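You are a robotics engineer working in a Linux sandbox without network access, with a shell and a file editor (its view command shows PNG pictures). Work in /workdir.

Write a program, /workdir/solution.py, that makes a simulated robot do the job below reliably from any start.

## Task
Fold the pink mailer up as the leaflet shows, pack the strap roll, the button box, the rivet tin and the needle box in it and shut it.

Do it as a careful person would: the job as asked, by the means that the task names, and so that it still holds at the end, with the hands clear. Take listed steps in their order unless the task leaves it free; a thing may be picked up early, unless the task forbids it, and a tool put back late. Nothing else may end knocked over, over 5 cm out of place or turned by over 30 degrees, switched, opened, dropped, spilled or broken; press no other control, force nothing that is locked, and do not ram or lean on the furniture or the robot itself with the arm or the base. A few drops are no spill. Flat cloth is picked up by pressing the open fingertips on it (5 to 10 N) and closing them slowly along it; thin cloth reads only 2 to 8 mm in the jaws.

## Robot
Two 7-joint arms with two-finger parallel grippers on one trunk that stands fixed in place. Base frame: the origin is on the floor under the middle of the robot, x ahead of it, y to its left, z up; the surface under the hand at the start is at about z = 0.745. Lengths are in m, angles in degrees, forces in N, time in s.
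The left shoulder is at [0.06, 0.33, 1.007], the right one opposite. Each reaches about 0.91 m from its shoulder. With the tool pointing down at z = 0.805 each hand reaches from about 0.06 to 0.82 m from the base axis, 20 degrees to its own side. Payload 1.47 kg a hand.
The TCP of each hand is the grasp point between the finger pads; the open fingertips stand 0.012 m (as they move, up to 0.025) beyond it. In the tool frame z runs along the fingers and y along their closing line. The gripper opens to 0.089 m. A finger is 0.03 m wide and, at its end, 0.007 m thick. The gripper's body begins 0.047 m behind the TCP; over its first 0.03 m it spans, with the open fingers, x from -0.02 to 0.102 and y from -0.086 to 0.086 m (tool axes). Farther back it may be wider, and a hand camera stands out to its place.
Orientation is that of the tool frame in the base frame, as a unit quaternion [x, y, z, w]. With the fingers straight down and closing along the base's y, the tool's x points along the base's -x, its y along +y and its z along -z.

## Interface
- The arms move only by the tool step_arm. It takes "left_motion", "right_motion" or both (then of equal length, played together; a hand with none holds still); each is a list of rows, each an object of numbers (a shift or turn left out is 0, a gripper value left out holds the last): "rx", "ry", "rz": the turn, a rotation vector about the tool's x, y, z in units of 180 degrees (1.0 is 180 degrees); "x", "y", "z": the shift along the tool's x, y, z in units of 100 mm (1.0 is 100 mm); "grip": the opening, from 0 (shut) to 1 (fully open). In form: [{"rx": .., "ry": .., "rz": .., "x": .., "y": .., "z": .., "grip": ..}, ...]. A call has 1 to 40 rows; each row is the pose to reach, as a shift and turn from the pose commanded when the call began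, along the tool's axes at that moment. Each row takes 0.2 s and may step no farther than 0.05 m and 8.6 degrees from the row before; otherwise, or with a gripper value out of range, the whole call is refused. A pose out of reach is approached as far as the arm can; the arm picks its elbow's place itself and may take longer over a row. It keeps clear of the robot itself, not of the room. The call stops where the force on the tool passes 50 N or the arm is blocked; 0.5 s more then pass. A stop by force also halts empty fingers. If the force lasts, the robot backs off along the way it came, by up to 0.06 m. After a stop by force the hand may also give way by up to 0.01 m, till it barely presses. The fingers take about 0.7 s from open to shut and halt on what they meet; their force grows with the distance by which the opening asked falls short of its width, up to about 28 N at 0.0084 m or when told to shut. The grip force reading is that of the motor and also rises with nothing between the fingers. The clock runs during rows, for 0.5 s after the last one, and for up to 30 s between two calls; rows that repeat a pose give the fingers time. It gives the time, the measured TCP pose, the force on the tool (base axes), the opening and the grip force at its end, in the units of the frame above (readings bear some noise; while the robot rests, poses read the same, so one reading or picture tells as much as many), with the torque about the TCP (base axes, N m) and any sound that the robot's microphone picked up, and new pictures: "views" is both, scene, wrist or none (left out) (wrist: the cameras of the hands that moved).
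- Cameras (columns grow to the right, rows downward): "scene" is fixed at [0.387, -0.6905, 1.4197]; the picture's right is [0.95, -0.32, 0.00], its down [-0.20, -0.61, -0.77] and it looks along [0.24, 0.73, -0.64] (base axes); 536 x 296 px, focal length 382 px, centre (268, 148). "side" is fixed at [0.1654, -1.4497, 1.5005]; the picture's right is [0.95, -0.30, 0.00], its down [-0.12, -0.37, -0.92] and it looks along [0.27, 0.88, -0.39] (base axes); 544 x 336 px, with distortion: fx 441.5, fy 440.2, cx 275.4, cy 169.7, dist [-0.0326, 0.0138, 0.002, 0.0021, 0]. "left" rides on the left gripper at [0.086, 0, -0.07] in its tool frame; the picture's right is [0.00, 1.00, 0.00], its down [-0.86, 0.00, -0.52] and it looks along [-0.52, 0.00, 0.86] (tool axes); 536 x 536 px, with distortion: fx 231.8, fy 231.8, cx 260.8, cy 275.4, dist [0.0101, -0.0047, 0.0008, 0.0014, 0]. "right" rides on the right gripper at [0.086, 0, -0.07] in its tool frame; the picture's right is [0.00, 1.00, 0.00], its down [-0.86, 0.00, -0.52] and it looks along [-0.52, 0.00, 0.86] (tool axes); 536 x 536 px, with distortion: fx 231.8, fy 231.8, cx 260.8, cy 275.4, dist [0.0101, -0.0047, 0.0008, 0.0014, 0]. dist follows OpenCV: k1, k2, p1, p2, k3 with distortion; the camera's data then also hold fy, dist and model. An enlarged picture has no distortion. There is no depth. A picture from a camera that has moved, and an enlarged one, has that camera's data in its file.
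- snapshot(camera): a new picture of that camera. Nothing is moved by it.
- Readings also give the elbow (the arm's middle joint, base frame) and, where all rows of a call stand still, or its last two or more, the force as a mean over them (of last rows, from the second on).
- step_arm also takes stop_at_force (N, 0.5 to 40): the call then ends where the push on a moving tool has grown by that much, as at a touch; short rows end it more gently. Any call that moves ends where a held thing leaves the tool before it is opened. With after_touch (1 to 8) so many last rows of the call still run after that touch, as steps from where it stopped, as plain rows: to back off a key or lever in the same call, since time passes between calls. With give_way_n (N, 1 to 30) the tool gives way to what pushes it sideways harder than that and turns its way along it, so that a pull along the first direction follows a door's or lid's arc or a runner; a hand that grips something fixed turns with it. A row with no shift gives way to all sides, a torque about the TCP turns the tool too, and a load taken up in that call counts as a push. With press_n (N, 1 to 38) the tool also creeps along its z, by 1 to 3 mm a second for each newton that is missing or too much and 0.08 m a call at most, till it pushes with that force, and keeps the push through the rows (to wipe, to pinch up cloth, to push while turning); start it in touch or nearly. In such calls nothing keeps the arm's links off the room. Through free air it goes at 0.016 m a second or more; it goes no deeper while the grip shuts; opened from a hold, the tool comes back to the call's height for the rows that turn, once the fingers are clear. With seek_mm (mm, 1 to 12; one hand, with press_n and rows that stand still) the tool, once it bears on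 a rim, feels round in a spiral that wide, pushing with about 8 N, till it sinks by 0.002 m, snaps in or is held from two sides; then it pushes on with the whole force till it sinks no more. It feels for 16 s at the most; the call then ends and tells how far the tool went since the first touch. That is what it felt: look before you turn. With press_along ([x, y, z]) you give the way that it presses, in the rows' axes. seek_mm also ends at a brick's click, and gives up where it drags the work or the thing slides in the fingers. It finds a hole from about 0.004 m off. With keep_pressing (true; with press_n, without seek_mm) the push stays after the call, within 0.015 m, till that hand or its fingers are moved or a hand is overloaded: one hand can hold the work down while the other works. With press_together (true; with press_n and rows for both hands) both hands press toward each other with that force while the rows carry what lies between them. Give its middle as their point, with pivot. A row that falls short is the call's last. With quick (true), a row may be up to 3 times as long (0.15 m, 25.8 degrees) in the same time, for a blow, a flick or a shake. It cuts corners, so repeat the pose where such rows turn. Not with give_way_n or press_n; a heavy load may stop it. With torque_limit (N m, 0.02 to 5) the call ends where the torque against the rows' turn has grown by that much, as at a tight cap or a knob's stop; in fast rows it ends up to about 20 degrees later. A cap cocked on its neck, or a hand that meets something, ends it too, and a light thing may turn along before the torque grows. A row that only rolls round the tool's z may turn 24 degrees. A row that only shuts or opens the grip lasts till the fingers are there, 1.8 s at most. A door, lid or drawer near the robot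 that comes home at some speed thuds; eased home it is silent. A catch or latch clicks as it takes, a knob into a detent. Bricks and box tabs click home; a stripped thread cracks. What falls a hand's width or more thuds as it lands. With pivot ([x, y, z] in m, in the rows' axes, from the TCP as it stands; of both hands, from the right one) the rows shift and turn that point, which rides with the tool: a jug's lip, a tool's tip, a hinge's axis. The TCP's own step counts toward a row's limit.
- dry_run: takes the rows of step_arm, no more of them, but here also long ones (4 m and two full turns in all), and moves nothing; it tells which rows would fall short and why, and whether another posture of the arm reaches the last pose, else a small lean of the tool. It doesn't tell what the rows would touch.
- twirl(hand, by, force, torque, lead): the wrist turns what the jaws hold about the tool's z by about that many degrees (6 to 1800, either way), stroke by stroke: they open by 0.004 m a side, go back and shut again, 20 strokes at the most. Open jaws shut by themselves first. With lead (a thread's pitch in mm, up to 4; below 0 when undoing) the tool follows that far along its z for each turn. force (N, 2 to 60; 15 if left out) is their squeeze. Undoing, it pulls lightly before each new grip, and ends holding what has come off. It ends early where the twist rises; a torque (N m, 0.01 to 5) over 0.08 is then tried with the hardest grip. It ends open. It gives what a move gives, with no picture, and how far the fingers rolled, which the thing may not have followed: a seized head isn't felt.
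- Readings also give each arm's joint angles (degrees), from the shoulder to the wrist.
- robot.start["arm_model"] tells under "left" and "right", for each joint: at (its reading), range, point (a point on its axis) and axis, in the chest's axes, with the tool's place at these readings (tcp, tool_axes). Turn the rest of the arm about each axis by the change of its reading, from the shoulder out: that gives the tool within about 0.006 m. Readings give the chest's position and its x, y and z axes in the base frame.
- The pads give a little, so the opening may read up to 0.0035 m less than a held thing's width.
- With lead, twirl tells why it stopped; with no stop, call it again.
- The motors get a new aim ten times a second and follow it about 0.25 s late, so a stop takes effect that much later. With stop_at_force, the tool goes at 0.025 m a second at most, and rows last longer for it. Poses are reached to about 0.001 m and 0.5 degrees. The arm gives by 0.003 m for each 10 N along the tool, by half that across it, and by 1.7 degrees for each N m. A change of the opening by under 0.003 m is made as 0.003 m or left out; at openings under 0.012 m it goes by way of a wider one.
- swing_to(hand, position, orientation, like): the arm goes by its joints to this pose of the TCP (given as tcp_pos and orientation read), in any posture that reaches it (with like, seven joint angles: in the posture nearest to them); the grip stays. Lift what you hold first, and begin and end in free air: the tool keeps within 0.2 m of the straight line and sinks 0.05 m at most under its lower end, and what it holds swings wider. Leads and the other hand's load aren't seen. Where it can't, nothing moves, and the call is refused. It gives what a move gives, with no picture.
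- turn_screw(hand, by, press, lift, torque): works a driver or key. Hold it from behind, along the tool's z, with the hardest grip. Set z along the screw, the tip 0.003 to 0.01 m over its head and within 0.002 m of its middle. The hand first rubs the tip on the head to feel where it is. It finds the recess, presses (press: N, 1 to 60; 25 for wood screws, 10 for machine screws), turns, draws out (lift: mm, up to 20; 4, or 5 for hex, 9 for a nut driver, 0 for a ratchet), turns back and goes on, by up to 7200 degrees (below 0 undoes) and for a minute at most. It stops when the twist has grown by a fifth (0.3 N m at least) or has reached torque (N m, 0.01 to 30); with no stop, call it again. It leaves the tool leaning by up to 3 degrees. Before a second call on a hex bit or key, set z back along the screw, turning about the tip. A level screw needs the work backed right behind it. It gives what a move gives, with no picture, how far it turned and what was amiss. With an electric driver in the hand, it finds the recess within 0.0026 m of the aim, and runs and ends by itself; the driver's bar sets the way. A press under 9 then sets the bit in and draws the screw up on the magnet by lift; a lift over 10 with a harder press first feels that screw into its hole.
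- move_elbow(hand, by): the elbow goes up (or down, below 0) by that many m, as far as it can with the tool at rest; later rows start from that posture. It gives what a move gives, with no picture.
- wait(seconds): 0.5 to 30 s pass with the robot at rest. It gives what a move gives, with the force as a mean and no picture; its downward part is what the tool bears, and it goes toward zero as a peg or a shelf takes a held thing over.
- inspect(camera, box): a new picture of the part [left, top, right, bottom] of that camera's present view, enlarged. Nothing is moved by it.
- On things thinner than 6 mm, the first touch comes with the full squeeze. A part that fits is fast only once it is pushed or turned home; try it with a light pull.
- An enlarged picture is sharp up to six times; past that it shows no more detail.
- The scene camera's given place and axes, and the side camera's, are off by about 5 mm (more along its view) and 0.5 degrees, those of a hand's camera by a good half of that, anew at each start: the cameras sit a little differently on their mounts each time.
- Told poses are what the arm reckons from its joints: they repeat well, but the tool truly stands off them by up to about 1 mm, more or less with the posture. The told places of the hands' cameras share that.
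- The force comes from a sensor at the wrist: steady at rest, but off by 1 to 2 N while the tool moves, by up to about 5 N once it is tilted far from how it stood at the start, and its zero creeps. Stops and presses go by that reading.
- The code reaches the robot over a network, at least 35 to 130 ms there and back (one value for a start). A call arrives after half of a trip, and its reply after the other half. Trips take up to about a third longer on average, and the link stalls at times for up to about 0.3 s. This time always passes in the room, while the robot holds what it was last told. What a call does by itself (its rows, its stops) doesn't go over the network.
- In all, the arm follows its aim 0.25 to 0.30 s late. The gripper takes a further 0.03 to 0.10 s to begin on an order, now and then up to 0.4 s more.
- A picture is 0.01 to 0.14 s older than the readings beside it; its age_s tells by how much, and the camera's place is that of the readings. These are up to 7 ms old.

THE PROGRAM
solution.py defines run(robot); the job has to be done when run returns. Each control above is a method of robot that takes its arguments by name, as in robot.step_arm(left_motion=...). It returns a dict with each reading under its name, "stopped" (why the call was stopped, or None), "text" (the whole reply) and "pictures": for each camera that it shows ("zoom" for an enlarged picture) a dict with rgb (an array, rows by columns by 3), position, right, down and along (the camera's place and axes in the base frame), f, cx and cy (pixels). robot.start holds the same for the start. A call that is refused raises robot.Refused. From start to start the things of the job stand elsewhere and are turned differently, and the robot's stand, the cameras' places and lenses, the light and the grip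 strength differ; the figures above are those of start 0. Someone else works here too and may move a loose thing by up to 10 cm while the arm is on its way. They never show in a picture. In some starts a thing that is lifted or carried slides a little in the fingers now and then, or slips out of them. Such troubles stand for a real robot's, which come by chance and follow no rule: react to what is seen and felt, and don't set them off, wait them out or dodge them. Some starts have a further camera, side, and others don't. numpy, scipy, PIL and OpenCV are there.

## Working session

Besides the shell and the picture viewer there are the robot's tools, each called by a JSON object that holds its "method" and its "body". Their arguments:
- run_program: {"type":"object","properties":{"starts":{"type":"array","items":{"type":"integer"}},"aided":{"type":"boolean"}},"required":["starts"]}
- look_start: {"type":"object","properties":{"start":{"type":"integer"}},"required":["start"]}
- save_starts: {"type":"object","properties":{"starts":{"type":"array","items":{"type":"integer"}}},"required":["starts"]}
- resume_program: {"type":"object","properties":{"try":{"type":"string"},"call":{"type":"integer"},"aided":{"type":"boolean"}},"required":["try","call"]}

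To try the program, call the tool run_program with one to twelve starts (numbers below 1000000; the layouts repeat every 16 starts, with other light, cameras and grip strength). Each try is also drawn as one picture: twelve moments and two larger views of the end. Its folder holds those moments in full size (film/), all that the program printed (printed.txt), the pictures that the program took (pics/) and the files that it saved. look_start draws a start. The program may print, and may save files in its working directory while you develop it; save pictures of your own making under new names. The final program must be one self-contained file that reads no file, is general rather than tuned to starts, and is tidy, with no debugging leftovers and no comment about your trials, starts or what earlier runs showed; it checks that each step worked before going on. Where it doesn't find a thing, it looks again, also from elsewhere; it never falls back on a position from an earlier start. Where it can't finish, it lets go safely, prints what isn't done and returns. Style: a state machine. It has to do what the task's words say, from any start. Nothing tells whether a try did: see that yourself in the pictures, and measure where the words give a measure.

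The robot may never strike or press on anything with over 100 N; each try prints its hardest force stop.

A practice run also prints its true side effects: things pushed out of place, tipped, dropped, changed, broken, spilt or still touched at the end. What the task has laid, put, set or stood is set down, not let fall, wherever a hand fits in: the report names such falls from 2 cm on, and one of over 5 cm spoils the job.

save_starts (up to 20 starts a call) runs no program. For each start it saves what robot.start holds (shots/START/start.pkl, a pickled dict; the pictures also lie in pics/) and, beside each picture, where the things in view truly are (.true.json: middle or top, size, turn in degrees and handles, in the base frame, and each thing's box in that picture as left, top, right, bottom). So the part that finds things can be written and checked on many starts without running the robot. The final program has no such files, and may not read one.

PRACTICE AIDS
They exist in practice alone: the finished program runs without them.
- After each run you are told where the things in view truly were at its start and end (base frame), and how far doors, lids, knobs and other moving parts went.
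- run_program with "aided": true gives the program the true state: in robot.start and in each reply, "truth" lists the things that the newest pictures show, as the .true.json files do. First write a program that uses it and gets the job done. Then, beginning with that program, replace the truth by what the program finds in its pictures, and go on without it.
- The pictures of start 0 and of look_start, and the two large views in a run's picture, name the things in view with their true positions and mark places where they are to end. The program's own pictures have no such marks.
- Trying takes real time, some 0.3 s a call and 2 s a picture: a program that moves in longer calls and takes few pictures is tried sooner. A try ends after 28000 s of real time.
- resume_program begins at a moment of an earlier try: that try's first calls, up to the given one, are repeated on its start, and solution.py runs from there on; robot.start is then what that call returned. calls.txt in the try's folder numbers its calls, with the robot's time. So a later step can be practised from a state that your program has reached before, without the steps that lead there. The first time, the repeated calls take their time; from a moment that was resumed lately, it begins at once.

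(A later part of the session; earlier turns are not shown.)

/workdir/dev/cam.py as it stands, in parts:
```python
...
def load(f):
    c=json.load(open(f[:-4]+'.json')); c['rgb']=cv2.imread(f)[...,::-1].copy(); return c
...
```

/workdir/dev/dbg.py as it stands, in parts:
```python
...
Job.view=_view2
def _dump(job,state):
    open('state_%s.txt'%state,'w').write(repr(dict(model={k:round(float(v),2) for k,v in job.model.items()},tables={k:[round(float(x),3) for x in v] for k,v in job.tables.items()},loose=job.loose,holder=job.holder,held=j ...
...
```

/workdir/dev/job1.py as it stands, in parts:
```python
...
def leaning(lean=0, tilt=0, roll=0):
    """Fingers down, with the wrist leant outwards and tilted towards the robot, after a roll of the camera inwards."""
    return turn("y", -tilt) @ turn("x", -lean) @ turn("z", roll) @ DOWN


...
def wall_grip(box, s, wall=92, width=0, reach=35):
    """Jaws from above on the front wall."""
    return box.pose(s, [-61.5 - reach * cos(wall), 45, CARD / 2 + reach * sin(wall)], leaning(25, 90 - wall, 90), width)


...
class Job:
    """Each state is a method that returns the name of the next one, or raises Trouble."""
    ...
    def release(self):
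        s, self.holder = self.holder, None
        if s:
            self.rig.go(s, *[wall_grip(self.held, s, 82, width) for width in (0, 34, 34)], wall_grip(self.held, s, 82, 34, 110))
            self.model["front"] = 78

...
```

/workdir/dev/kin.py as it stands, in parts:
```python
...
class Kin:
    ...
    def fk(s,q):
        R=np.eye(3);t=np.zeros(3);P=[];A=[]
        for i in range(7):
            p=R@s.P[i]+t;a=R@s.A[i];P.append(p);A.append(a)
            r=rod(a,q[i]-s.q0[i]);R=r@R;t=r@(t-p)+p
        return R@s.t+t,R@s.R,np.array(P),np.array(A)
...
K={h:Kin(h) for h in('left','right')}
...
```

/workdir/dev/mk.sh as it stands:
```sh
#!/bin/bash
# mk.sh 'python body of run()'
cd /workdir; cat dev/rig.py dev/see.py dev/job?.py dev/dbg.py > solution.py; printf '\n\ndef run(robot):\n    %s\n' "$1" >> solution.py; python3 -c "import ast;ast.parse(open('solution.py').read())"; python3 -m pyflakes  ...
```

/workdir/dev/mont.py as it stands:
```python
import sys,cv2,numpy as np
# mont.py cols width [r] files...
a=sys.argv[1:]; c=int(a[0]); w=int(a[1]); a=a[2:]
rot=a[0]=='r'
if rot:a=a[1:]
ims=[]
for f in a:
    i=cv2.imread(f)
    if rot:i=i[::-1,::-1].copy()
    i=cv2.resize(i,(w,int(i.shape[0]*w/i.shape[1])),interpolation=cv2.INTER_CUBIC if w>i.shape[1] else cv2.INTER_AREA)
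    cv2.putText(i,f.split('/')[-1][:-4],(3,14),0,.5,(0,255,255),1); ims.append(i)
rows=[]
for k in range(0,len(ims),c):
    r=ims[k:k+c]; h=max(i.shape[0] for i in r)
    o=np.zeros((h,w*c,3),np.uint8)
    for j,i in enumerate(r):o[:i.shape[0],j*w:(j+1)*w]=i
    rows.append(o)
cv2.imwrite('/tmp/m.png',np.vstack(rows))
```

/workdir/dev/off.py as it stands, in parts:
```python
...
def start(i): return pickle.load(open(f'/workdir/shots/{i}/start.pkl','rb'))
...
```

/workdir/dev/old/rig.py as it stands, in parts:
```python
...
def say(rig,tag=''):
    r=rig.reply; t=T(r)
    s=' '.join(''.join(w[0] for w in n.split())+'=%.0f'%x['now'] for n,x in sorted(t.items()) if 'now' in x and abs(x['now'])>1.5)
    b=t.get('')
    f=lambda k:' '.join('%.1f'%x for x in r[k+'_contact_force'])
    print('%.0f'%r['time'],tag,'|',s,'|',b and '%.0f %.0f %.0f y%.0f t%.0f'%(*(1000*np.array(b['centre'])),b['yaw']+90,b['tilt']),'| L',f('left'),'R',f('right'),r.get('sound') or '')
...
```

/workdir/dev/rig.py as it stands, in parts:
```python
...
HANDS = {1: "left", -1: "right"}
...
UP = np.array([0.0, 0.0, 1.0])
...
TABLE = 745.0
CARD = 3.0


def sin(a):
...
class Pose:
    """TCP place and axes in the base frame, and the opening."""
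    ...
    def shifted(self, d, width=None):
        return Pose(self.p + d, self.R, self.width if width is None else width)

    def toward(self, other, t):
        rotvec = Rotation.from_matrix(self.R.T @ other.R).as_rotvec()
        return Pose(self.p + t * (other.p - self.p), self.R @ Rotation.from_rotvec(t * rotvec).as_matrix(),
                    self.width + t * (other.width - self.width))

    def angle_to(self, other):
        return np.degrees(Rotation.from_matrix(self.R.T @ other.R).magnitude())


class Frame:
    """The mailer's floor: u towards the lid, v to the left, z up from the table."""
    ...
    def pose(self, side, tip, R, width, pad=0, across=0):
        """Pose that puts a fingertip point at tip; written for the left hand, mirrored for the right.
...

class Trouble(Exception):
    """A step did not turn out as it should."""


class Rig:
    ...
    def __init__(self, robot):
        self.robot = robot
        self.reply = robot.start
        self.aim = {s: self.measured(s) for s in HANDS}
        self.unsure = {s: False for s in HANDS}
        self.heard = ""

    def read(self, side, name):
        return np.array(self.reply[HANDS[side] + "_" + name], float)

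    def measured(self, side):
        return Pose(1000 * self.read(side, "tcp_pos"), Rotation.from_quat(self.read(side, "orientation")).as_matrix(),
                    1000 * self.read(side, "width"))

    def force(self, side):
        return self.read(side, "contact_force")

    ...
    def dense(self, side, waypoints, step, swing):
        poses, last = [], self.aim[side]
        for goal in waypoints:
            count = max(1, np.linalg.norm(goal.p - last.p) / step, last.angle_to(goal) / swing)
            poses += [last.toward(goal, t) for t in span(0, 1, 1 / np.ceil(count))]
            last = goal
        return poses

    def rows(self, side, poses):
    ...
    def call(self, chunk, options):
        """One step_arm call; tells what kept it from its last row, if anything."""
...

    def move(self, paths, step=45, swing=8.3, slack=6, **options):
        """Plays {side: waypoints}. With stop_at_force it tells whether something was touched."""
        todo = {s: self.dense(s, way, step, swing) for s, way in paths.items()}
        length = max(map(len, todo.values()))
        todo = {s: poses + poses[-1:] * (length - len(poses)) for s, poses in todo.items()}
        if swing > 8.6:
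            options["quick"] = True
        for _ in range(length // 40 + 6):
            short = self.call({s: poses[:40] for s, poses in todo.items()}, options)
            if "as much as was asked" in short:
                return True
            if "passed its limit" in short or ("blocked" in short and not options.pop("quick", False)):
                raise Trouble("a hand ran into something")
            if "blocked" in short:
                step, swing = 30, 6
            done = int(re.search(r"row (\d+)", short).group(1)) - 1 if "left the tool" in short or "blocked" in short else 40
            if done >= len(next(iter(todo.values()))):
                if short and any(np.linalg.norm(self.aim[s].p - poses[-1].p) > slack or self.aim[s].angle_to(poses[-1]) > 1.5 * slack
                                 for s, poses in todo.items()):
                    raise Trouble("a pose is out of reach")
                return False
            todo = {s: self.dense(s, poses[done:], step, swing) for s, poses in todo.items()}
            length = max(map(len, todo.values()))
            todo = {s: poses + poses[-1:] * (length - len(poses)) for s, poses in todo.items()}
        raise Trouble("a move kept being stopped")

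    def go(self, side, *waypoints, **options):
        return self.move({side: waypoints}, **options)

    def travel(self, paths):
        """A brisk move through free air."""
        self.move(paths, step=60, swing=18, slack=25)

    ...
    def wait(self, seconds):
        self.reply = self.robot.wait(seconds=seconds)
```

{"method": "run_program", "body": {"starts": [3], "aided": true}}

```text
start 3: the program ran to its end; ended at 65 s after 41 calls; force stops 0; side effects: order box right back ear is still touched; picture: runs/037_start3/film.png
truly, at the start (base frame, m): pink mailer middle [0.449, -0.065, 0.746], turned -57.0 degrees; strap roll middle [0.55, 0.288, 0.76], turned -72.0 degrees; pink mailer inside top [0.453, -0.063, 0.748], turned -57.0 degrees; button box middle [0.463, 0.264, 0.759], turned -77.0 degrees; rivet tin middle [0.552, -0.401, 0.759], turned -74.0 degrees; needle box middle [0.464, -0.421, 0.758], turned -80.0 degrees; pink mailer left back ear middle [0.461, 0.088, 0.746], turned to 0.0 degrees (shut 90.0, open 0.0); pink mailer left inner wall middle [0.342, 0.103, 0.746], turned to 0.0 degrees (shut 90.0, open 0.0); pink mailer left wall top middle [0.361, 0.074, 0.746], turned to 0.0 degrees (shut 90.0, open 0.0); pink mailer left lid wing middle [0.546, 0.128, 0.746], turned to 0.0 degrees (shut 90.0, open 0.0); pink mailer left outer wall middle [0.38, 0.045, 0.746], turned to 0.0 degrees (shut 90.0, open 0.0); trim tray middle [0.507, 0.276, 0.75], turned -74.0 degrees; pink mailer back wall middle [0.528, -0.015, 0.746], turned to -0.0 degrees (shut 90.0, open 0.0); pink mailer lid middle [0.605, 0.034, 0.746], turned to -0.0 degrees (shut 90.0, open 0.0); pink mailer left front ear middle [0.306, -0.011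, 0.746], turned to -0.0 degrees (shut 90.0, open 0.0); pink mailer right front ear middle [0.438, -0.217, 0.746], turned to -0.0 degrees (shut 90.0, open 0.0)
truly, at the end (base frame, m): pink mailer middle [0.439, -0.082, 0.747], turned -90.0 degrees; strap roll middle [0.55, 0.288, 0.76], turned -72.0 degrees; pink mailer inside top [0.443, -0.082, 0.748], turned -90.0 degrees; button box middle [0.463, 0.264, 0.759], turned -77.0 degrees; rivet tin middle [0.552, -0.401, 0.759], turned -74.0 degrees; needle box middle [0.464, -0.421, 0.758], turned -80.0 degrees; pink mailer right back ear middle [0.509, -0.202, 0.778], turned to 21.6 degrees (shut 90.0, open 0.0); pink mailer right lid wing middle [0.566, -0.192, 0.853], turned to 0.4 degrees (shut 90.0, open 0.0); pink mailer right wall top middle [0.44, -0.247, 0.747], turned to 0.0 degrees (shut 90.0, open 0.0); pink mailer right outer wall middle [0.44, -0.212, 0.747], turned to 0.4 degrees (shut 90.0, open 0.0); pink mailer right inner wall middle [0.44, -0.281, 0.748], turned to -0.0 degrees (shut 90.0, open 0.0); pink mailer right front ear middle [0.371, -0.205, 0.776], turned to 0.0 degrees (shut 90.0, open 0.0); pink mailer back wall middle [0.518, -0.082, 0.774], turned to 58.0 degrees (shut 90.0, open 0.0); pink mailer left front ear middle [0.37, 0.04, 0.776], turned to -0.0 degrees (shut 90.0, open 0.0); pink mailer lid middle [0.565, -0.082, 0.852], turned to 0.0 degrees (shut 90.0, open 0.0); pink mailer left inner wall middle [0.439, 0.117, 0.747], turned to -0.0 degrees (shut 90.0, open 0.0)
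truly, parts that move: pink mailer left back ear turns from 90 (shut) to 0 (open) degrees: 0 at the start, 0 to 0.2 on the way, 0.2 at the end; pink mailer left inner wall turns from 90 (shut) to 0 (open) degrees: 0 at the start, 0 to 0 on the way, -0 at the end; pink mailer left wall top turns from 90 (shut) to 0 (open) degrees: 0 at the start, 0 to 0 on the way, -0 at the end; pink mailer left lid wing turns from 90 (shut) to 0 (open) degrees: 0 at the start, 0 to 0 on the way, 0 at the end; pink mailer left outer wall turns from 90 (shut) to 0 (open) degrees: 0 at the start, 0 to 0.2 on the way, 0.1 at the end; pink mailer back wall turns from 90 (shut) to 0 (open) degrees: -0 at the start, -0.1 to 58.5 on the way, 58 at the end; pink mailer lid turns from 90 (shut) to 0 (open) degrees: -0 at the start, -0 to 0.1 on the way, 0 at the end; pink mailer left front ear turns from 90 (shut) to 0 (open) degrees: -0 at the start, -0 to -0 on the way, -0 at the end
== survey 0.0
2 SEEN 451.7 -64.4 y32.1  mis 0.01 |  | 449 -65 746 y33 t0 | L 0.0 -0.1 -0.1 R 0.4 -0.4 -0.1 
2 SEEN 451.4 -65.7 y32.7  mis 0.00 |  | 449 -65 746 y33 t0 | L 0.0 -0.1 -0.1 R 0.4 -0.4 -0.1 
   goal [440.         -80.68132302 745.        ] 300.0
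== front_wall 1.6
8 SEEN 450.9 -64.8 y32.8 f=1 mis 0.00 |  | 449 -65 746 y33 t0 | L 0.2 0.1 0.1 R 0.7 -0.1 0.1 
19 edge [0.4 0.2 0.9][-11.3  -0.1  -0.1] |  | 449 -65 746 y33 t0 | L -9.5 -6.2 -0.1 R 5.1 1.9 27.2 
26 SEEN 450.1 -64.3 y32.7 f=24 mis 0.00 | f=23 | 450 -65 746 y32 t0 | L 0.1 -0.2 0.0 R 4.8 1.4 27.6 
29 88 | f=85 | 450 -65 746 y32 t0 | L -2.3 -2.6 0.8 R 4.7 1.4 28.0 
32 pinch 3.3 | f=88 | 449 -65 746 y32 t0 | L -1.8 -1.2 3.7 R 4.7 1.7 27.6 
34 SEEN 455.2 -64.8 y32.9 f=95 mis 0.00 | f=92 | 451 -63 746 y33 t0 | L 1.0 -0.2 1.2 R 0.5 -0.3 0.4 
== place 33.6
35 SEEN 453.2 -65.4 y32.8 f=90 mis 0.00 | f=92 | 451 -64 747 y33 t0 | L -1.2 1.6 4.5 R 0.5 -0.1 0.0 
40 over [-15.7  54.1  52.8 103.3   2.6  61.1 -50.9] | f=132 | 439 -81 746 y0 t0 | L 0.2 2.4 6.8 R 0.3 -0.7 0.0 
== back_wall 45.8
47 SEEN 442.3 -84.3 y0.2 f=91 mis 0.00 | f=92 | 440 -81 747 y0 t0 | L -0.5 1.4 6.1 R 0.3 -0.6 0.2 
50 hoisted | f=49 Z b=20 rbe=20 ri=30 | 440 -81 776 y0 t6 | L 0.8 0.6 -0.7 R 1.0 0.2 -0.2 
54 fork | f=92 rbe=46 | 441 -82 747 y0 t0 | L -0.4 2.1 6.8 R 1.2 -0.9 -0.5 
55 pinch 3.3 | f=92 rbe=49 | 441 -81 747 y0 t0 | L 0.9 0.7 5.6 R 0.1 1.7 2.6 
59 60 [ 105.5  -60.1 -110.6  128.9  -11.4   38.   -56.3] | f=92 rbe=21 | 440 -82 746 y0 t0 | L 0.7 0.5 5.5 R -1.6 -0.1 6.6 
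   SHORT stopped in row 4 (left hand): the arm was blocked (forearm on something outside); the commanded pose is now the measured one [array([-89.,  37., 119., 149., -26.,  39., -62.]), array([ 105.,  -60., -110.,  129.,  -11.,   38.,  -56.])] [array([0.2, 0.3, 0.2]), array([-0.7,  1.2,  2.3])]
   SHORT stopped in row 3 (left hand): the arm was blocked (forearm on something outside); the commanded pose is now the measured one [array([-94.,  37., 123., 149., -23.,  41., -69.]), array([ 105.,  -60., -110.,  129.,  -11.,   38.,  -56.])] [array([0.2, 0. , 0.2]), array([-0.7,  0.5,  1.9])]
TROUBLE a hand ran into something
64  | b=58 rbe=22 | 439 -82 747 y0 t0 | L 0.2 0.0 0.2 R -0.7 0.5 1.9
```

```bash
cd /workdir; python3 - <<'E'
import sys; sys.path.insert(0,'dev')
from kin import *
np.set_printoptions(precision=3,suppress=True,linewidth=150)
k=K['left']
print(k.P,k.A,np.degrees(k.q0))
for q in ([-15.7,54.1,52.8,103.3,2.6,61.1,-50.9],[-89,37,119,149,-26,39,-62]):
    t,R,P,A=k.fk(np.radians(q)); print(t); print(P)
E
python3 dev/mont.py 2 700 runs/037_start3/film/11* runs/037_start3/pics/*_scene.png
```

```text
[[0.06  0.33  1.007]
 [0.06  0.33  1.007]
 [0.02  0.451 1.271]
 [0.065 0.428 1.288]
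 [0.36  0.238 1.278]
 [0.36  0.238 1.278]
 [0.42  0.193 1.181]] [[ 0.     0.    -1.   ]
 [ 0.95   0.313  0.   ]
 [ 0.136 -0.411 -0.901]
 [ 0.513  0.808 -0.291]
 [-0.779  0.58   0.238]
 [ 0.597  0.802 -0.001]
 [ 0.002 -0.001  1.   ]] [  71.76  -25.66  -42.3   123.94  -17.4    76.39 -143.34]
[ 0.417 -0.024  0.789]
[[0.06  0.33  1.007]
 [0.06  0.33  1.007]
 [0.288 0.394 1.179]
 [0.318 0.359 1.153]
 [0.511 0.123 0.979]
 [0.511 0.123 0.979]
 [0.508 0.039 0.889]]
[0.378 0.094 0.917]
[[0.06  0.33  1.007]
 [0.06  0.33  1.007]
 [0.063 0.506 1.241]
 [0.109 0.485 1.256]
 [0.317 0.235 1.125]
 [0.317 0.235 1.125]
 [0.37  0.146 1.057]]
```

View /tmp/m.png

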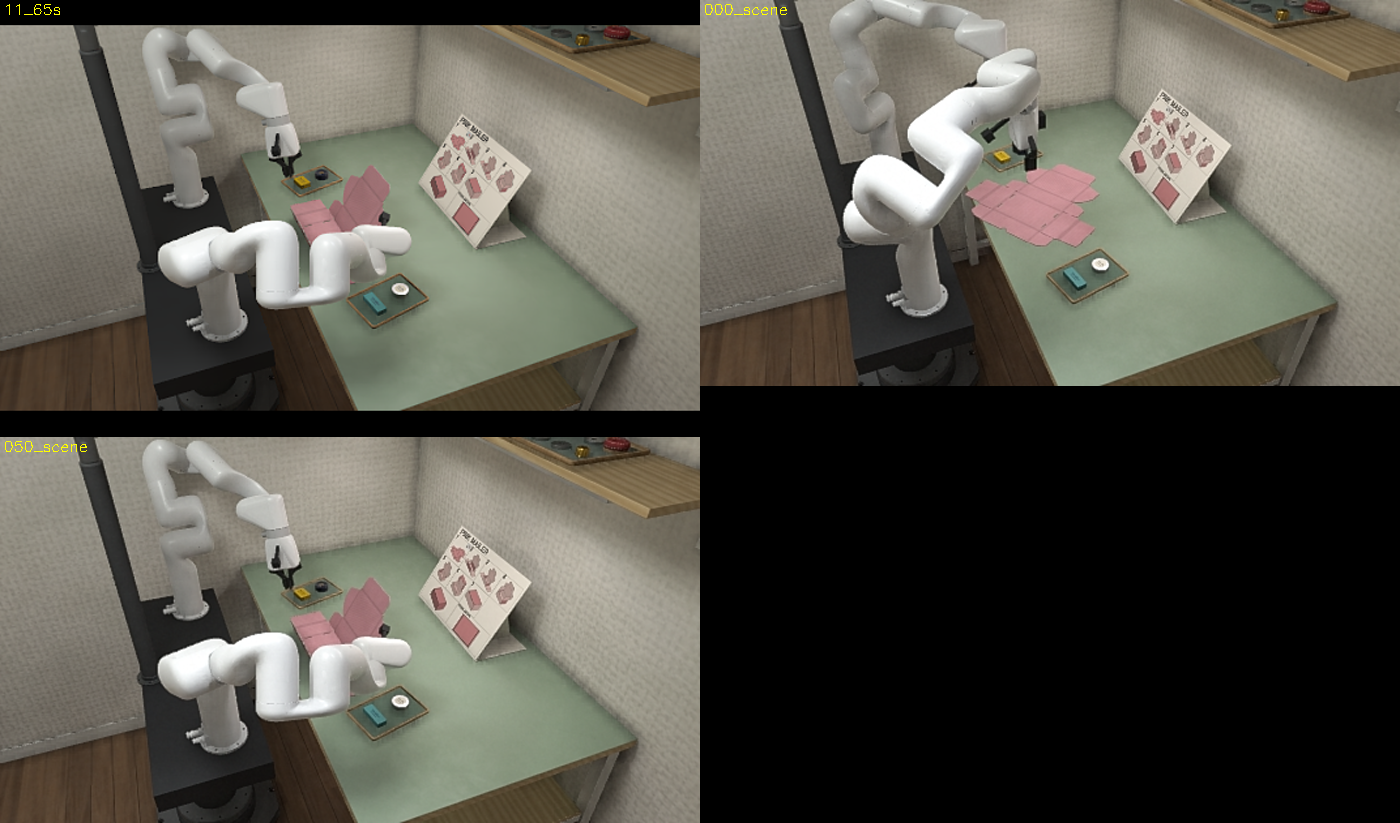

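```bash
cd /workdir; python3 - <<'E'
import json,numpy as np,cv2,pickle
d=json.load(open('runs/037_start3/pics/000_scene.json')); print({k:v for k,v in d.items() if k!='rgb'})
def bp(d,px,z=.745):
    r=np.array(d['right'])*(px[0]-d['cx'])/d['f']+np.array(d['down'])*(px[1]-d['cy'])/d['f']+np.array(d['along']); p=np.array(d['position']); return (p+r*(z-p[2])/r[2]).round(3)
s=536/700
for px in [(1115-700,100),(1335-700,305),(965-700,125)]: print(bp(d,(px[0]*s,px[1]*s)))
E
python3 dev/mont.py 4 400 $(for i in 0 1 2 3 4 5 6 7 8 9 10 11 12 13 14 15; do echo shots/$i/pics/000_scene.png; done)
```

```text
{'position': [0.0111, -1.3858, 1.8155], 'right': [0.9316, -0.3636, 0.0], 'down': [-0.213, -0.5458, -0.8104], 'along': [0.2947, 0.7549, -0.5859], 'f': 406.6, 'cx': 268.0, 'cy': 148.0, 'age_s': 0.091}
[1.088 0.56  0.745]
[ 1.072 -0.756  0.745]
[0.395 0.577 0.745]
```

View /tmp/m.png

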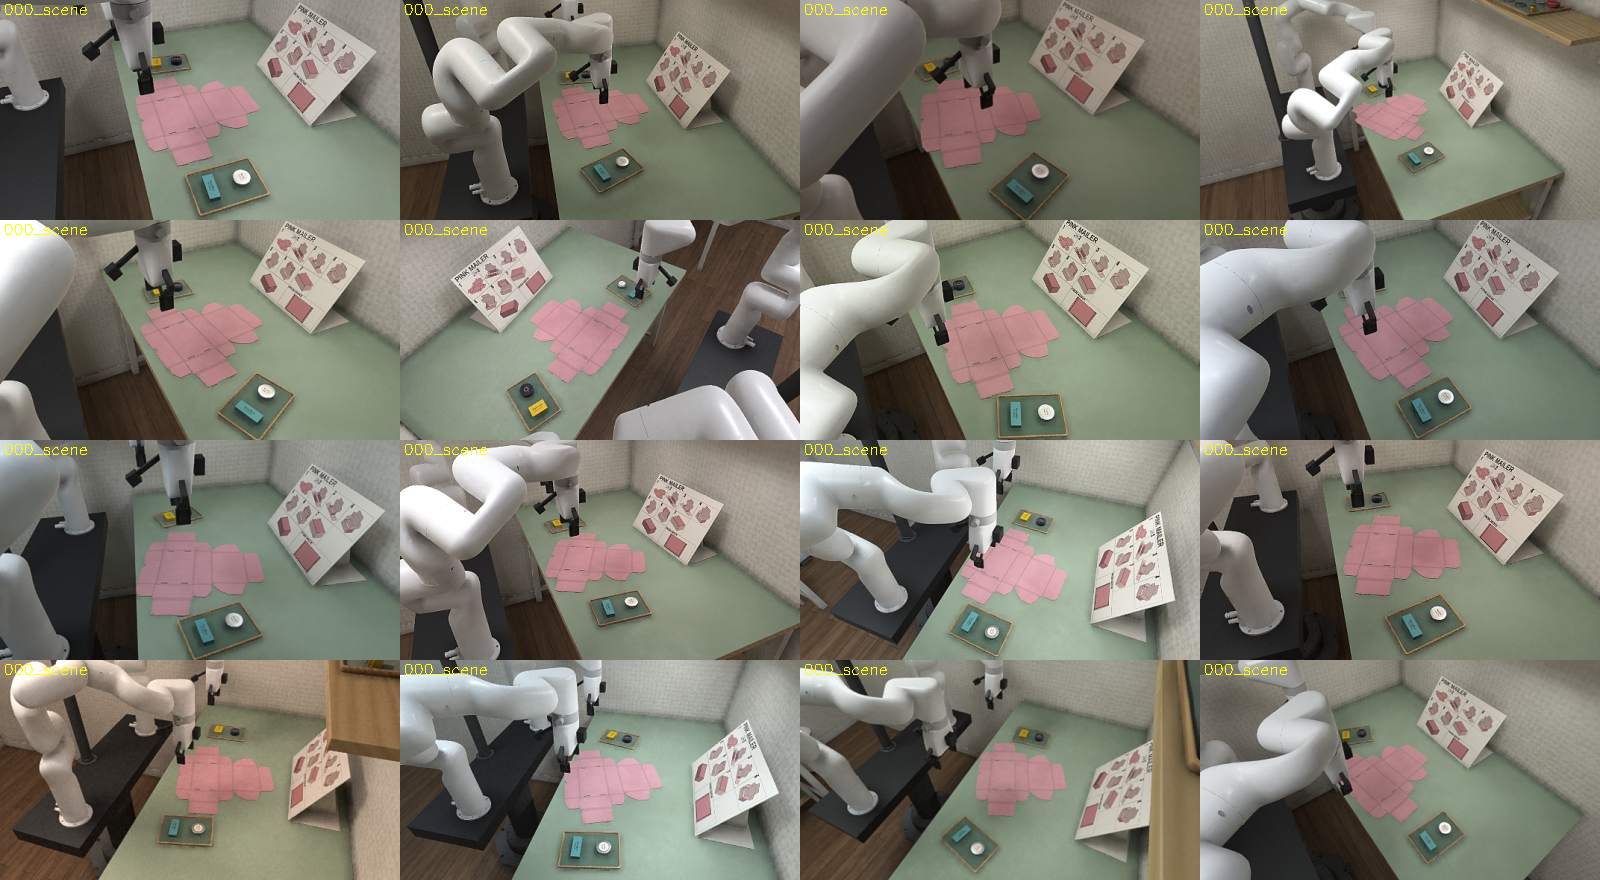

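```bash
cd /workdir; python3 - <<'E'
import json,numpy as np,cv2,pickle
for i in range(16):
    st=pickle.load(open(f'shots/{i}/start.pkl','rb')); d=st['pictures']['scene']; im=d['rgb'].astype(float)+6
    T={t['name']:t for t in json.load(open(f'shots/{i}/pics/000_scene.true.json')).get('things',[])} if isinstance(json.load(open(f'shots/{i}/pics/000_scene.true.json')),dict) else {t['name']:t for t in json.load(open(f'shots/{i}/pics/000_scene.true.json'))}
    g=np.log(im[...,1])*2-np.log(im[...,0])-np.log(im[...,2]); g=cv2.GaussianBlur(g,(0,0),1)
    m=cv2.morphologyEx((g>.6*np.percentile(g,90)).astype(np.uint8),cv2.MORPH_OPEN,np.ones((5,5),np.uint8))
    n,l,s,_=cv2.connectedComponentsWithStats(m); m=l==1+s[1:,4].argmax()
    v,u=np.nonzero(m); r=np.array(d['right'])*((u-d['cx'])/d['f'])[:,None]+np.array(d['down'])*((v-d['cy'])/d['f'])[:,None]+np.array(d['along']); p=np.array(d['position']); P=p+r*((.745-p[2])/r[:,2:])
    b=T.get('pink mailer')
    print(i,'ymax %.3f'%np.percentile(P[:,1],99.9),'blank',b and np.round(b['centre'][:2],3),'elbow',st['left_elbow'],np.round(st['left_joint angles']), np.round(st['right_joint angles']))
E
```

```text
0 ymax 0.777 blank [0.556 0.065] elbow [0.0649, 0.4282, 1.2879] [  72.  -26.  -42.  124.  -17.   76. -143.] [  83.  -17.  -50.  113.  -13.   79. -142.]
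1 ymax 0.647 blank [0.422 0.03 ] elbow [0.023, 0.3759, 1.299] [  38.  -21.  -15.  120.   -5.   80. -156.] [  94.  -28.  -63.  123.  -26.   72. -138.]
2 ymax 0.689 blank [0.436 0.052] elbow [0.0862, 0.4771, 1.265] [  82.  -34.  -59.  121.  -29.   80. -146.] [  83.  -23.  -52.  125.  -19.   71. -140.]
3 ymax 0.580 blank [ 0.449 -0.065] elbow [0.053, 0.352, 1.304] [  40.  -14.  -14.  122.   -3.   72. -153.] [  74.  -45.  -40.  123.  -27.   94. -139.]
4 ymax 0.662 blank [ 0.556 -0.031] elbow [-0.0381, 0.2399, 1.2731] [-42. -37.   2. 142.   1.  75. 139.] [  80.  -32.  -46.  119.  -22.   85. -139.]
5 ymax 0.698 blank [0.588 0.014] elbow [0.05, 0.3041, 1.303] [-54. -15.   8. 122.   2.  74. 134.] [  83.  -19.  -52.  123.  -16.   70. -141.]
6 ymax 0.532 blank [ 0.579 -0.148] elbow [0.0879, 0.3118, 1.3031] [  28.   -4.    3.  114.    0.   70. -149.] [  86.  -49.  -55.  125.  -38.   88. -136.]
7 ymax 0.641 blank [ 0.524 -0.024] elbow [0.0481, 0.3568, 1.303] [  39.  -15.  -14.  126.   -4.   68. -154.] [  81.  -30.  -47.  118.  -22.   84. -139.]
8 ymax 0.614 blank [ 0.445 -0.045] elbow [0.0401, 0.4079, 1.2937] [  61.  -24.  -23.  120.   -9.   84. -138.] [  93.  -44.  -55.  114.  -35.   94. -136.]
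9 ymax 0.668 blank [0.522 0.032] elbow [0.0751, 0.4031, 1.295] [  71.  -20.  -46.  118.  -14.   76. -149.] [  82.  -30.  -48.  120.  -22.   81. -139.]
10 ymax 0.675 blank [0.395 0.012] elbow [0.044, 0.4, 1.2959] [  61.  -23.  -22.  120.   -9.   82. -138.] [  81.  -28.  -50.  125.  -22.   75. -139.]
11 ymax 0.594 blank [ 0.476 -0.126] elbow [0.0479, 0.346, 1.304] [  42.  -14.   -4.  114.   -1.   80. -142.] [  74.  -44.  -41.  125.  -27.   91. -139.]
12 ymax 0.727 blank [0.487 0.047] elbow [0.0579, 0.4378, 1.2841] [  67.  -26.  -50.  123.  -21.   75. -154.] [  26.   -4.    4.  120.    0.   64. -150.]
13 ymax 0.608 blank [ 0.485 -0.081] elbow [0.069, 0.338, 1.3041] [  40.  -10.  -13.  124.   -2.   66. -152.] [  93.  -44.  -65.  123.  -39.   82. -137.]
14 ymax 0.749 blank [0.564 0.084] elbow [0.014, 0.3751, 1.298] [  29.  -22.  -19.  131.   -7.   70. -167.] [  83.  -17.  -50.  117.  -14.   74. -142.]
15 ymax 0.661 blank [0.553 0.03 ] elbow [0.0159, 0.382, 1.297] [  37.  -23.  -16.  124.   -6.   79. -156.] [  49.  -18.  -11.  116.   -4.   81. -141.]
```

```bash
cd /workdir; tail -12 runs/037_start3/calls.txt | tr '\n' ';'; cat > dev/exp1.py <<'E'
def exp(robot):
    job=Job(robot); rig=job.rig; s=1
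    rig.aim[1].width=0; rig.aim[-1].width=0
    box=job.held=Frame(440,-80.7,0); job.holder=1
    def rep(t): print('%.1f'%rig.reply['time'],t,rig.read(1,'joint angles').round(),rig.read(1,'elbow'),rig.force(1),rig.measured(1).p.round(1))
    rep('start')
    print(robot.dry_run(left_motion=rig.rows(1,[wall_grip(box,1,82,34,110)]))['text'])
    rig.reply=robot.move_elbow(hand='left',by=.3); rep('elbow'); print(rig.reply['text'][:300])
    job.release(); rep('release')
    goal=box.pose(1, [-50, 290, 190], leaning(15, roll=45), 0); a=rig.aim[1]
    for t in (.25,.5,.75,1):
        rig.travel({1:[a.toward(goal,t)]}); rep(t)
    rig.reply=robot.move_elbow(hand='left',by=.3); rep('elbow'); print(rig.reply['text'][:300])
    goal=box.pose(1, [-50, 200, 160], leaning(), 0); a=rig.aim[1]
    for t in (.5,1):
        rig.travel({1:[a.toward(goal,t)]}); rep(t)
    rig.wait(2); rep('wait'); rig.go(1,*[rig.aim[1]]*8); rep('still rows')
    rig.go(1,*[rig.aim[1].shifted(d*UP) for d in (10,0)*8]); rep('wiggle')
E
cat dev/rig.py dev/see.py dev/job1.py dev/dbg.py dev/exp1.py > solution.py; printf '\ndef run(robot):\n    exp(robot)\n' >> solution.py
```

```text
30 47.0 s snapshot;31 49.6 s step_arm;32 51.2 s step_arm;33 53.5 s step_arm;34 55.3 s step_arm;35 58.6 s step_arm;36 60.6 s step_arm;37 62.7 s step_arm;38 64.5 s step_arm;39 64.5 s snapshot;40 64.6 s snapshot;41 64.6 s snapshot;
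```

{"method": "resume_program", "body": {"try": "037_start3", "call": 35}}

```text
start 3: the program ran to its end; ended at 78 s after 13 calls; force stops 0; side effects: order box right back ear is still touched; picture: runs/038_start3/film.png
truly, at the start (base frame, m): pink mailer middle [0.449, -0.065, 0.746], turned -57.0 degrees; strap roll middle [0.55, 0.288, 0.76], turned -72.0 degrees; pink mailer inside top [0.453, -0.063, 0.748], turned -57.0 degrees; button box middle [0.463, 0.264, 0.759], turned -77.0 degrees; rivet tin middle [0.552, -0.401, 0.759], turned -74.0 degrees; needle box middle [0.464, -0.421, 0.758], turned -80.0 degrees; pink mailer left back ear middle [0.461, 0.088, 0.746], turned to 0.0 degrees (shut 90.0, open 0.0); pink mailer left inner wall middle [0.342, 0.103, 0.746], turned to 0.0 degrees (shut 90.0, open 0.0); pink mailer left wall top middle [0.361, 0.074, 0.746], turned to 0.0 degrees (shut 90.0, open 0.0); pink mailer left lid wing middle [0.546, 0.128, 0.746], turned to 0.0 degrees (shut 90.0, open 0.0); pink mailer left outer wall middle [0.38, 0.045, 0.746], turned to 0.0 degrees (shut 90.0, open 0.0); trim tray middle [0.507, 0.276, 0.75], turned -74.0 degrees; pink mailer back wall middle [0.528, -0.015, 0.746], turned to -0.0 degrees (shut 90.0, open 0.0); pink mailer lid middle [0.605, 0.034, 0.746], turned to -0.0 degrees (shut 90.0, open 0.0); pink mailer left front ear middle [0.306, -0.011, 0.746], turned to -0.0 degrees (shut 90.0, open 0.0); pink mailer right front ear middle [0.438, -0.217, 0.746], turned to -0.0 degrees (shut 90.0, open 0.0)
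truly, at the end (base frame, m): pink mailer middle [0.441, -0.082, 0.746], turned -90.0 degrees; strap roll middle [0.55, 0.288, 0.76], turned -72.0 degrees; pink mailer inside top [0.445, -0.082, 0.748], turned -90.0 degrees; button box middle [0.463, 0.264, 0.759], turned -77.0 degrees; rivet tin middle [0.552, -0.401, 0.759], turned -74.0 degrees; needle box middle [0.464, -0.421, 0.758], turned -80.0 degrees; pink mailer right back ear middle [0.51, -0.203, 0.777], turned to 21.2 degrees (shut 90.0, open 0.0); pink mailer right lid wing middle [0.567, -0.193, 0.852], turned to 0.4 degrees (shut 90.0, open 0.0); pink mailer right wall top middle [0.441, -0.247, 0.747], turned to 0.0 degrees (shut 90.0, open 0.0); pink mailer right outer wall middle [0.441, -0.212, 0.747], turned to 0.6 degrees (shut 90.0, open 0.0); pink mailer right inner wall middle [0.441, -0.281, 0.748], turned to -0.0 degrees (shut 90.0, open 0.0); pink mailer right front ear middle [0.372, -0.205, 0.776], turned to -0.0 degrees (shut 90.0, open 0.0); pink mailer back wall middle [0.519, -0.082, 0.774], turned to 58.6 degrees (shut 90.0, open 0.0); pink mailer lid middle [0.566, -0.082, 0.851], turned to 0.0 degrees (shut 90.0, open 0.0); pink mailer left front ear middle [0.372, 0.04, 0.776], turned to -0.0 degrees (shut 90.0, open 0.0); notions tray middle [0.508, -0.411, 0.75], turned -77.0 degrees
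truly, parts that move: pink mailer left back ear turns from 90 (shut) to 0 (open) degrees: 0 at the start, 0 to 0.2 on the way, 0.2 at the end; pink mailer left inner wall turns from 90 (shut) to 0 (open) degrees: 0 at the start, 0 to 0 on the way, -0 at the end; pink mailer left wall top turns from 90 (shut) to 0 (open) degrees: 0 at the start, 0 to 0 on the way, -0 at the end; pink mailer left lid wing turns from 90 (shut) to 0 (open) degrees: 0 at the start, 0 to 0 on the way, 0 at the end; pink mailer left outer wall turns from 90 (shut) to 0 (open) degrees: 0 at the start, 0 to 0.2 on the way, 0.1 at the end; pink mailer back wall turns from 90 (shut) to 0 (open) degrees: -0 at the start, -0.1 to 58.6 on the way, 58.6 at the end; pink mailer lid turns from 90 (shut) to 0 (open) degrees: -0 at the start, -0 to 0.1 on the way, 0 at the end; pink mailer left front ear turns from 90 (shut) to 0 (open) degrees: -0 at the start, -0 to -0 on the way, -0 at the end
58.6 start [-25.  28.  64. 140. -14.  13. -44.] [0.2259 0.3539 1.2531] [0.7 0.5 5.5] [381.1 -25.3 805. ]
every row is in reach
60.2 elbow [  2.  16.  43. 139.  35.  16. -80.] [0.175  0.2908 1.279 ] [-0.6  0.7  6.7] [381.3 -25.6 805.1]
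time: 60.2
left_tcp_pos: [0.3813, -0.0256, 0.8051]
left_orientation: [0.693, -0.685, 0.145, 0.169]
left_contact_force: [-0.6, 0.7, 6.7]
left_torque: [-0.32, -0.04, 0.06]
left_width: 0.0027
left_grasp_force: 25.4
left_joint angles: [1.5, 15.7, 43.1, 138.6, 35.0, 16.5, -79.9]
left_elbow: [0.175, 0.290
62.2 release [  2.  -4.  48. 145.  42.  19. -79.] [0.071  0.2901 1.3021] [ 0.1  0.6 -0.5] [359.6 -25.7 874.9]
63.7 0.25 [  2. -15.  39. 147.  44.  34. -97.] [0.0228 0.2978 1.3008] [0.3 0.2 0. ] [367.3  33.8 897. ]
64.6 0.5 [   0.  -21.   30.  148.   39.   45. -111.] [-0.0031  0.304   1.2969] [0.  0.5 0.4] [375.   93.7 917.5]
65.6 0.75 [  -2.  -25.   22.  146.   31.   54. -124.] [-0.0171  0.308   1.2939] [0.2 0.1 0.2] [382.6 153.7 938.6]
66.6 1 [  -4.  -26.   14.  143.   23.   62. -138.] [-0.021   0.3111  1.293 ] [0.1 0.5 0.3] [390.  213.9 959.1]
67.4 elbow [  -4.  -26.   14.  143.   23.   62. -137.] [-0.021   0.3111  1.293 ] [0.1 0.3 0.3] [390.  213.9 959.2]
time: 67.4
left_tcp_pos: [0.39, 0.2139, 0.9592]
left_orientation: [-0.38, 0.917, -0.113, -0.05]
left_contact_force: [0.1, 0.3, 0.3]
left_torque: [-0.01, 0.0, -0.01]
left_width: 0.0
left_grasp_force: 22.3
left_joint angles: [-4.3, -25.8, 14.2, 143.4, 23.0, 61.9, -137.4]
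left_elbow: [-0.021, 0.3111, 1
68.4 0.5 [   1.  -20.   20.  140.   16.   59. -146.] [0.0069 0.3131 1.2992] [-0.1 -0.2  0.6] [390.3 165.4 943.7]
69.4 1 [   6.  -13.   26.  135.    6.   57. -152.] [0.0392 0.3089 1.3029] [-0.3 -0.1  0.3] [390.2 117.6 929.4]
71.9 wait [   6.  -13.   26.  136.    6.   57. -152.] [0.038  0.3089 1.303 ] [-0.2  0.1  0.2] [389.9 118.  929.2]
74.1 still rows [   6.  -13.   26.  136.    6.   57. -152.] [0.038  0.3089 1.303 ] [0.  0.1 0.2] [389.9 118.  929.2]
77.8 wiggle [   4.  -13.   28.  135.    7.   57. -153.] [0.0379 0.307  1.3031] [ 0.  -0.1  0.3] [390.4 117.7 929. ]
```

```bash
cd /workdir; cat > /tmp/pol.py <<'E'
import sys; sys.path.insert(0,'dev')
from kin import *
np.set_printoptions(precision=0,suppress=True,linewidth=150)
k=K['left']
def follow(q0,q1,W=np.ones(7),n=30):
    q=np.radians(q0); t0,R0,_,_=k.fk(q); t1,R1,_,_=k.fk(np.radians(q1)); rv=Rot.from_matrix(R0.T@R1).as_rotvec()
    for a in np.linspace(0,1,n)[1:]:
        p=t0+a*(t1-t0); R=R0@Rot.from_rotvec(a*rv).as_matrix()
        for it in range(4):
            t,r,P,A=k.fk(q); e=np.r_[p-t,Rot.from_matrix(R@r.T).as_rotvec()]; J=np.vstack([np.cross(A,t-P).T,A.T])*W
            q=q+W*(J.T@np.linalg.solve(J@J.T+1e-6*np.eye(6),e))
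    return np.degrees(q)
S=[[2,16,43,139,35,16,-80],[2,-4,48,145,42,19,-79],[2,-15,39,147,44,34,-97],[0,-21,30,148,39,45,-111],[-2,-25,22,146,31,54,-124],[-4,-26,14,143,23,62,-138],[1,-20,20,140,16,59,-146],[6,-13,26,135,6,57,-152]]
for a,b in zip(S,S[1:]): print(follow(a,b),np.array(b))
print(follow([-25,28,64,140,-14,13,-44],S[1]))
print(follow(follow([-25,28,64,140,-14,13,-44],S[1]),[-89,37,119,149,-26,39,-62]))
print(follow([-15.7,54.1,52.8,103.3,2.6,61.1,-50.9],[-25,28,64,140,-14,13,-44]))
E
python3 /tmp/pol.py
```

```text
[  2.  -4.  48. 145.  42.  19. -79.] [  2  -4  48 145  42  19 -79]
[  2. -15.  39. 147.  44.  34. -97.] [  2 -15  39 147  44  34 -97]
[  -0.  -21.   30.  148.   39.   45. -111.] [   0  -21   30  148   39   45 -111]
[  -3.  -25.   23.  146.   31.   54. -124.] [  -2  -25   22  146   31   54 -124]
[  -5.  -26.   15.  143.   23.   62. -138.] [  -4  -26   14  143   23   62 -138]
[   1.  -20.   20.  140.   16.   59. -146.] [   1  -20   20  140   16   59 -146]
[   5.  -13.   27.  135.    6.   57. -152.] [   6  -13   26  135    6   57 -152]
[-54.  16.  99. 147. -13.  14. -39.]
[-86.  40. 117. 149. -31.  40. -59.]
[-22.  25.  62. 140.  -4.  13. -52.]
```

```bash
cd /workdir; python3 - <<'E'
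s=open('dev/rig.py').read()
s=s.replace('''class Trouble(Exception):''','''class Arm:
    """The arm's kinematics, to foresee where its elbow goes: it follows a path with the least motion of its joints."""

    def __init__(self, model, chest):
        self.zero, self.axes = np.radians(model["at"]), np.array(model["axis"], float)
        self.points = 1000 * (np.array([*model["point"], model["tcp"]]) + chest)
        self.tool = Rotation.from_matrix(np.transpose(model["tool_axes"])).as_matrix()

    def chain(self, joints):
        """Points of the joints and the TCP, the joints' axes and the tool's."""
        R, points, axes = np.eye(3), [self.points[0]], []
        for axis, link, angle in zip(self.axes, np.diff(self.points, axis=0), joints - self.zero):
            axes.append(R @ axis)
            R = R @ cv2.Rodrigues(axis * angle)[0]
            points.append(points[-1] + R @ link)
        return np.array(points), np.array(axes), R @ self.tool

    def elbows(self, joints, poses):
        """For each pose, the places of the upper arm's end and of the elbow."""
        joints, places = np.radians(joints), []
        for pose in poses:
            for share in (.25, .33, .5, 1):
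                points, axes, R = self.chain(joints)
                error = np.concatenate([(pose.p - points[-1]) / 1000, cv2.Rodrigues(pose.R @ R.T)[0].ravel()])
                slopes = np.vstack([np.cross(axes, points[-1] - points[:-1]).T / 1000, axes.T])
                joints = joints + share * slopes.T @ np.linalg.solve(slopes @ slopes.T + 1e-4 * np.eye(6), error)
            places.append(points[2:4])
        return np.array(places)


class Trouble(Exception):''')
s=s.replace('''        self.heard = ""

    def read''','''        self.heard = ""
        self.left_arm = Arm(robot.start["arm_model"]["left"], np.array(robot.start["chest position"]))

    def read''')
old=s[s.index("    def move(self"):s.index("    def go(self")]
new='''    def raise_elbow(self, side):
        self.reply = self.robot.move_elbow(hand=HANDS[side], by=.3)

    def safe_rows(self, todo):
        """How many of these rows keep the left elbow off the wall beside the table; raises it first if none do."""
        for _ in range(2 if 1 in todo else 0):
            wide = self.left_arm.elbows(self.read(1, "joint angles"), todo[1][:40])[..., 1].max(axis=1) > ELBOW_ROOM
            if not wide[:4].any():
                return int(wide.argmax()) - 2 if wide.any() else 40
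            print("   elbow up", self.read(1, "elbow"), wide.argmax())  # dbg
            self.raise_elbow(1)
        return 4 if 1 in todo else 40

    def plan(self, paths, step, swing):
        todo = {s: self.dense(s, way, step, swing) for s, way in paths.items()}
        length = max(map(len, todo.values()))
        return {s: poses + poses[-1:] * (length - len(poses)) for s, poses in todo.items()}, length

    def move(self, paths, step=45, swing=8.3, slack=6, **options):
        """Plays {side: waypoints}. With stop_at_force it tells whether something was touched."""
        if swing > 8.6:
            options["quick"] = True
        for _ in range(12):
            todo, length = self.plan(paths, step, swing)
            done = self.safe_rows(todo)
            short = self.call({s: poses[:done] for s, poses in todo.items()}, options)
            if "as much as was asked" in short:
                return True
            if "passed its limit" in short or "blocked" in short:
                raise Trouble("a hand ran into something")
            if "left the tool" in short:
                done = int(re.search(r"row (\\d+)", short).group(1)) - 1
            if done >= length:
                if short and any(np.linalg.norm(self.aim[s].p - poses[-1].p) > slack or self.aim[s].angle_to(poses[-1]) > 1.5 * slack
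                                 for s, poses in todo.items()):
                    raise Trouble("a pose is out of reach")
                return False
            paths = {s: poses[done:] for s, poses in todo.items()}
        raise Trouble("a move kept being stopped")

'''
s=s.replace(old,new).replace("CARD = 3.0\n","CARD = 3.0\nELBOW_ROOM = 435.0                      # the left elbow stays within this y, as a wall may stand close by\n")
open('dev/rig.py','w').write(s)
E
python3 - <<'E'
import pickle; st=pickle.load(open('/workdir/shots/0/start.pkl','rb')); print(st.keys())
E
```

```text
dict_keys(['stopped', 'text', 'time', 'left_tcp_pos', 'left_orientation', 'left_contact_force', 'left_torque', 'left_width', 'left_grasp_force', 'left_joint angles', 'left_elbow', 'right_tcp_pos', 'right_orientation', 'right_contact_force', 'right_torque', 'right_width', 'right_grasp_force', 'right_joint angles', 'right_elbow', 'chest position', 'chest axes', 'pictures', 'arm_model'])
```

```bash
cd /workdir; python3 - <<'E'
import pickle
M=pickle.load(open('shots/0/start.pkl','rb'))['arm_model']
s=open('dev/dbg.py').read()
s=s[:s.index("def _dump")]+'''_ARM=%r
def _plain(x):
    if isinstance(x,Frame): return ('Frame',*map(float,x.origin[:2]),float(x.yaw))
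    if isinstance(x,Pose): return ('Pose',x.p.tolist(),x.R.tolist(),x.width)
    if isinstance(x,np.ndarray): return ('arr',x.round(3).tolist())
    if isinstance(x,dict): return {k:_plain(v) for k,v in x.items()}
    if isinstance(x,list): return [_plain(v) for v in x]
    if isinstance(x,(float,np.floating)): return round(float(x),3)
    return x
def _rich(x):
    if isinstance(x,tuple) and x and x[0]=='Frame': return Frame(*x[1:])
    if isinstance(x,tuple) and x and x[0]=='Pose': return Pose(x[1],np.array(x[2]),x[3])
    if isinstance(x,tuple) and x and x[0]=='arr': return np.array(x[1],np.float32)
    if isinstance(x,dict): return {k:_rich(v) for k,v in x.items()}
    if isinstance(x,list): return [_rich(v) for v in x]
    return x
def _dump(job,state):
    d={k:_plain(v) for k,v in vars(job).items() if k not in('robot','rig','last','count')}
    open('state_%%s.txt'%%state,'w').write(repr(dict(d,aim=_plain(job.rig.aim),time=job.rig.reply['time'])))
Job.mark=_dump
def make(robot,init=None):
    robot.start.setdefault('arm_model',_ARM)
    job=Job(robot)
    if init:
        init=_rich(init); init.pop('time',0); job.rig.aim=init.pop('aim',job.rig.aim)
        for k,v in init.items(): setattr(job,k,v)
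    return job
def drive(robot,state='survey',until='done',init=None):
    job=make(robot,init)
    try:
        while state not in(until,'done'):
            print('==',state,'%%.1f'%%job.rig.reply['time'])
            _dump(job,state)
            state=getattr(job,state)()
        _dump(job,state)
    except Trouble as e:
        print('TROUBLE',e); job.say()
        for c in('left','right','scene'): robot.snapshot(camera=c)
    return job
'''%M
open('dev/dbg.py','w').write(s)
E
cat > dev/res.py <<'E'
# res.py RUN MARK [STATE] [UNTIL] : builds solution.py to resume from a dumped state; prints the call number
import sys,subprocess,glob
run=glob.glob('/workdir/runs/%s*'%sys.argv[1])[0]; mark=sys.argv[2]
state=sys.argv[3] if len(sys.argv)>3 else mark; until=sys.argv[4] if len(sys.argv)>4 else 'done'
d=open(f'{run}/state_{mark}.txt').read(); t=eval(d)['time']
calls=[l.split() for l in open(run+'/calls.txt') if l.strip() and l.split()[0].isdigit()]
n=[int(c[0]) for c in calls if float(c[1])<=t+.06 and c[3] not in('snapshot','inspect')][-1]
subprocess.run(['/workdir/dev/mk.sh',f'drive(robot,{state!r},{until!r},{d})'])
print(run.split('/')[-1],'call',n)
E
sed -i 's/cat dev\/rig.py dev\/see.py dev\/job?.py dev\/dbg.py/cat dev\/rig.py dev\/see*.py dev\/job?.py dev\/dbg.py dev\/exp1.py/' dev/mk.sh; echo > dev/exp1.py; dev/mk.sh "drive(robot,until='pack')"
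```

```text
(no output)
```

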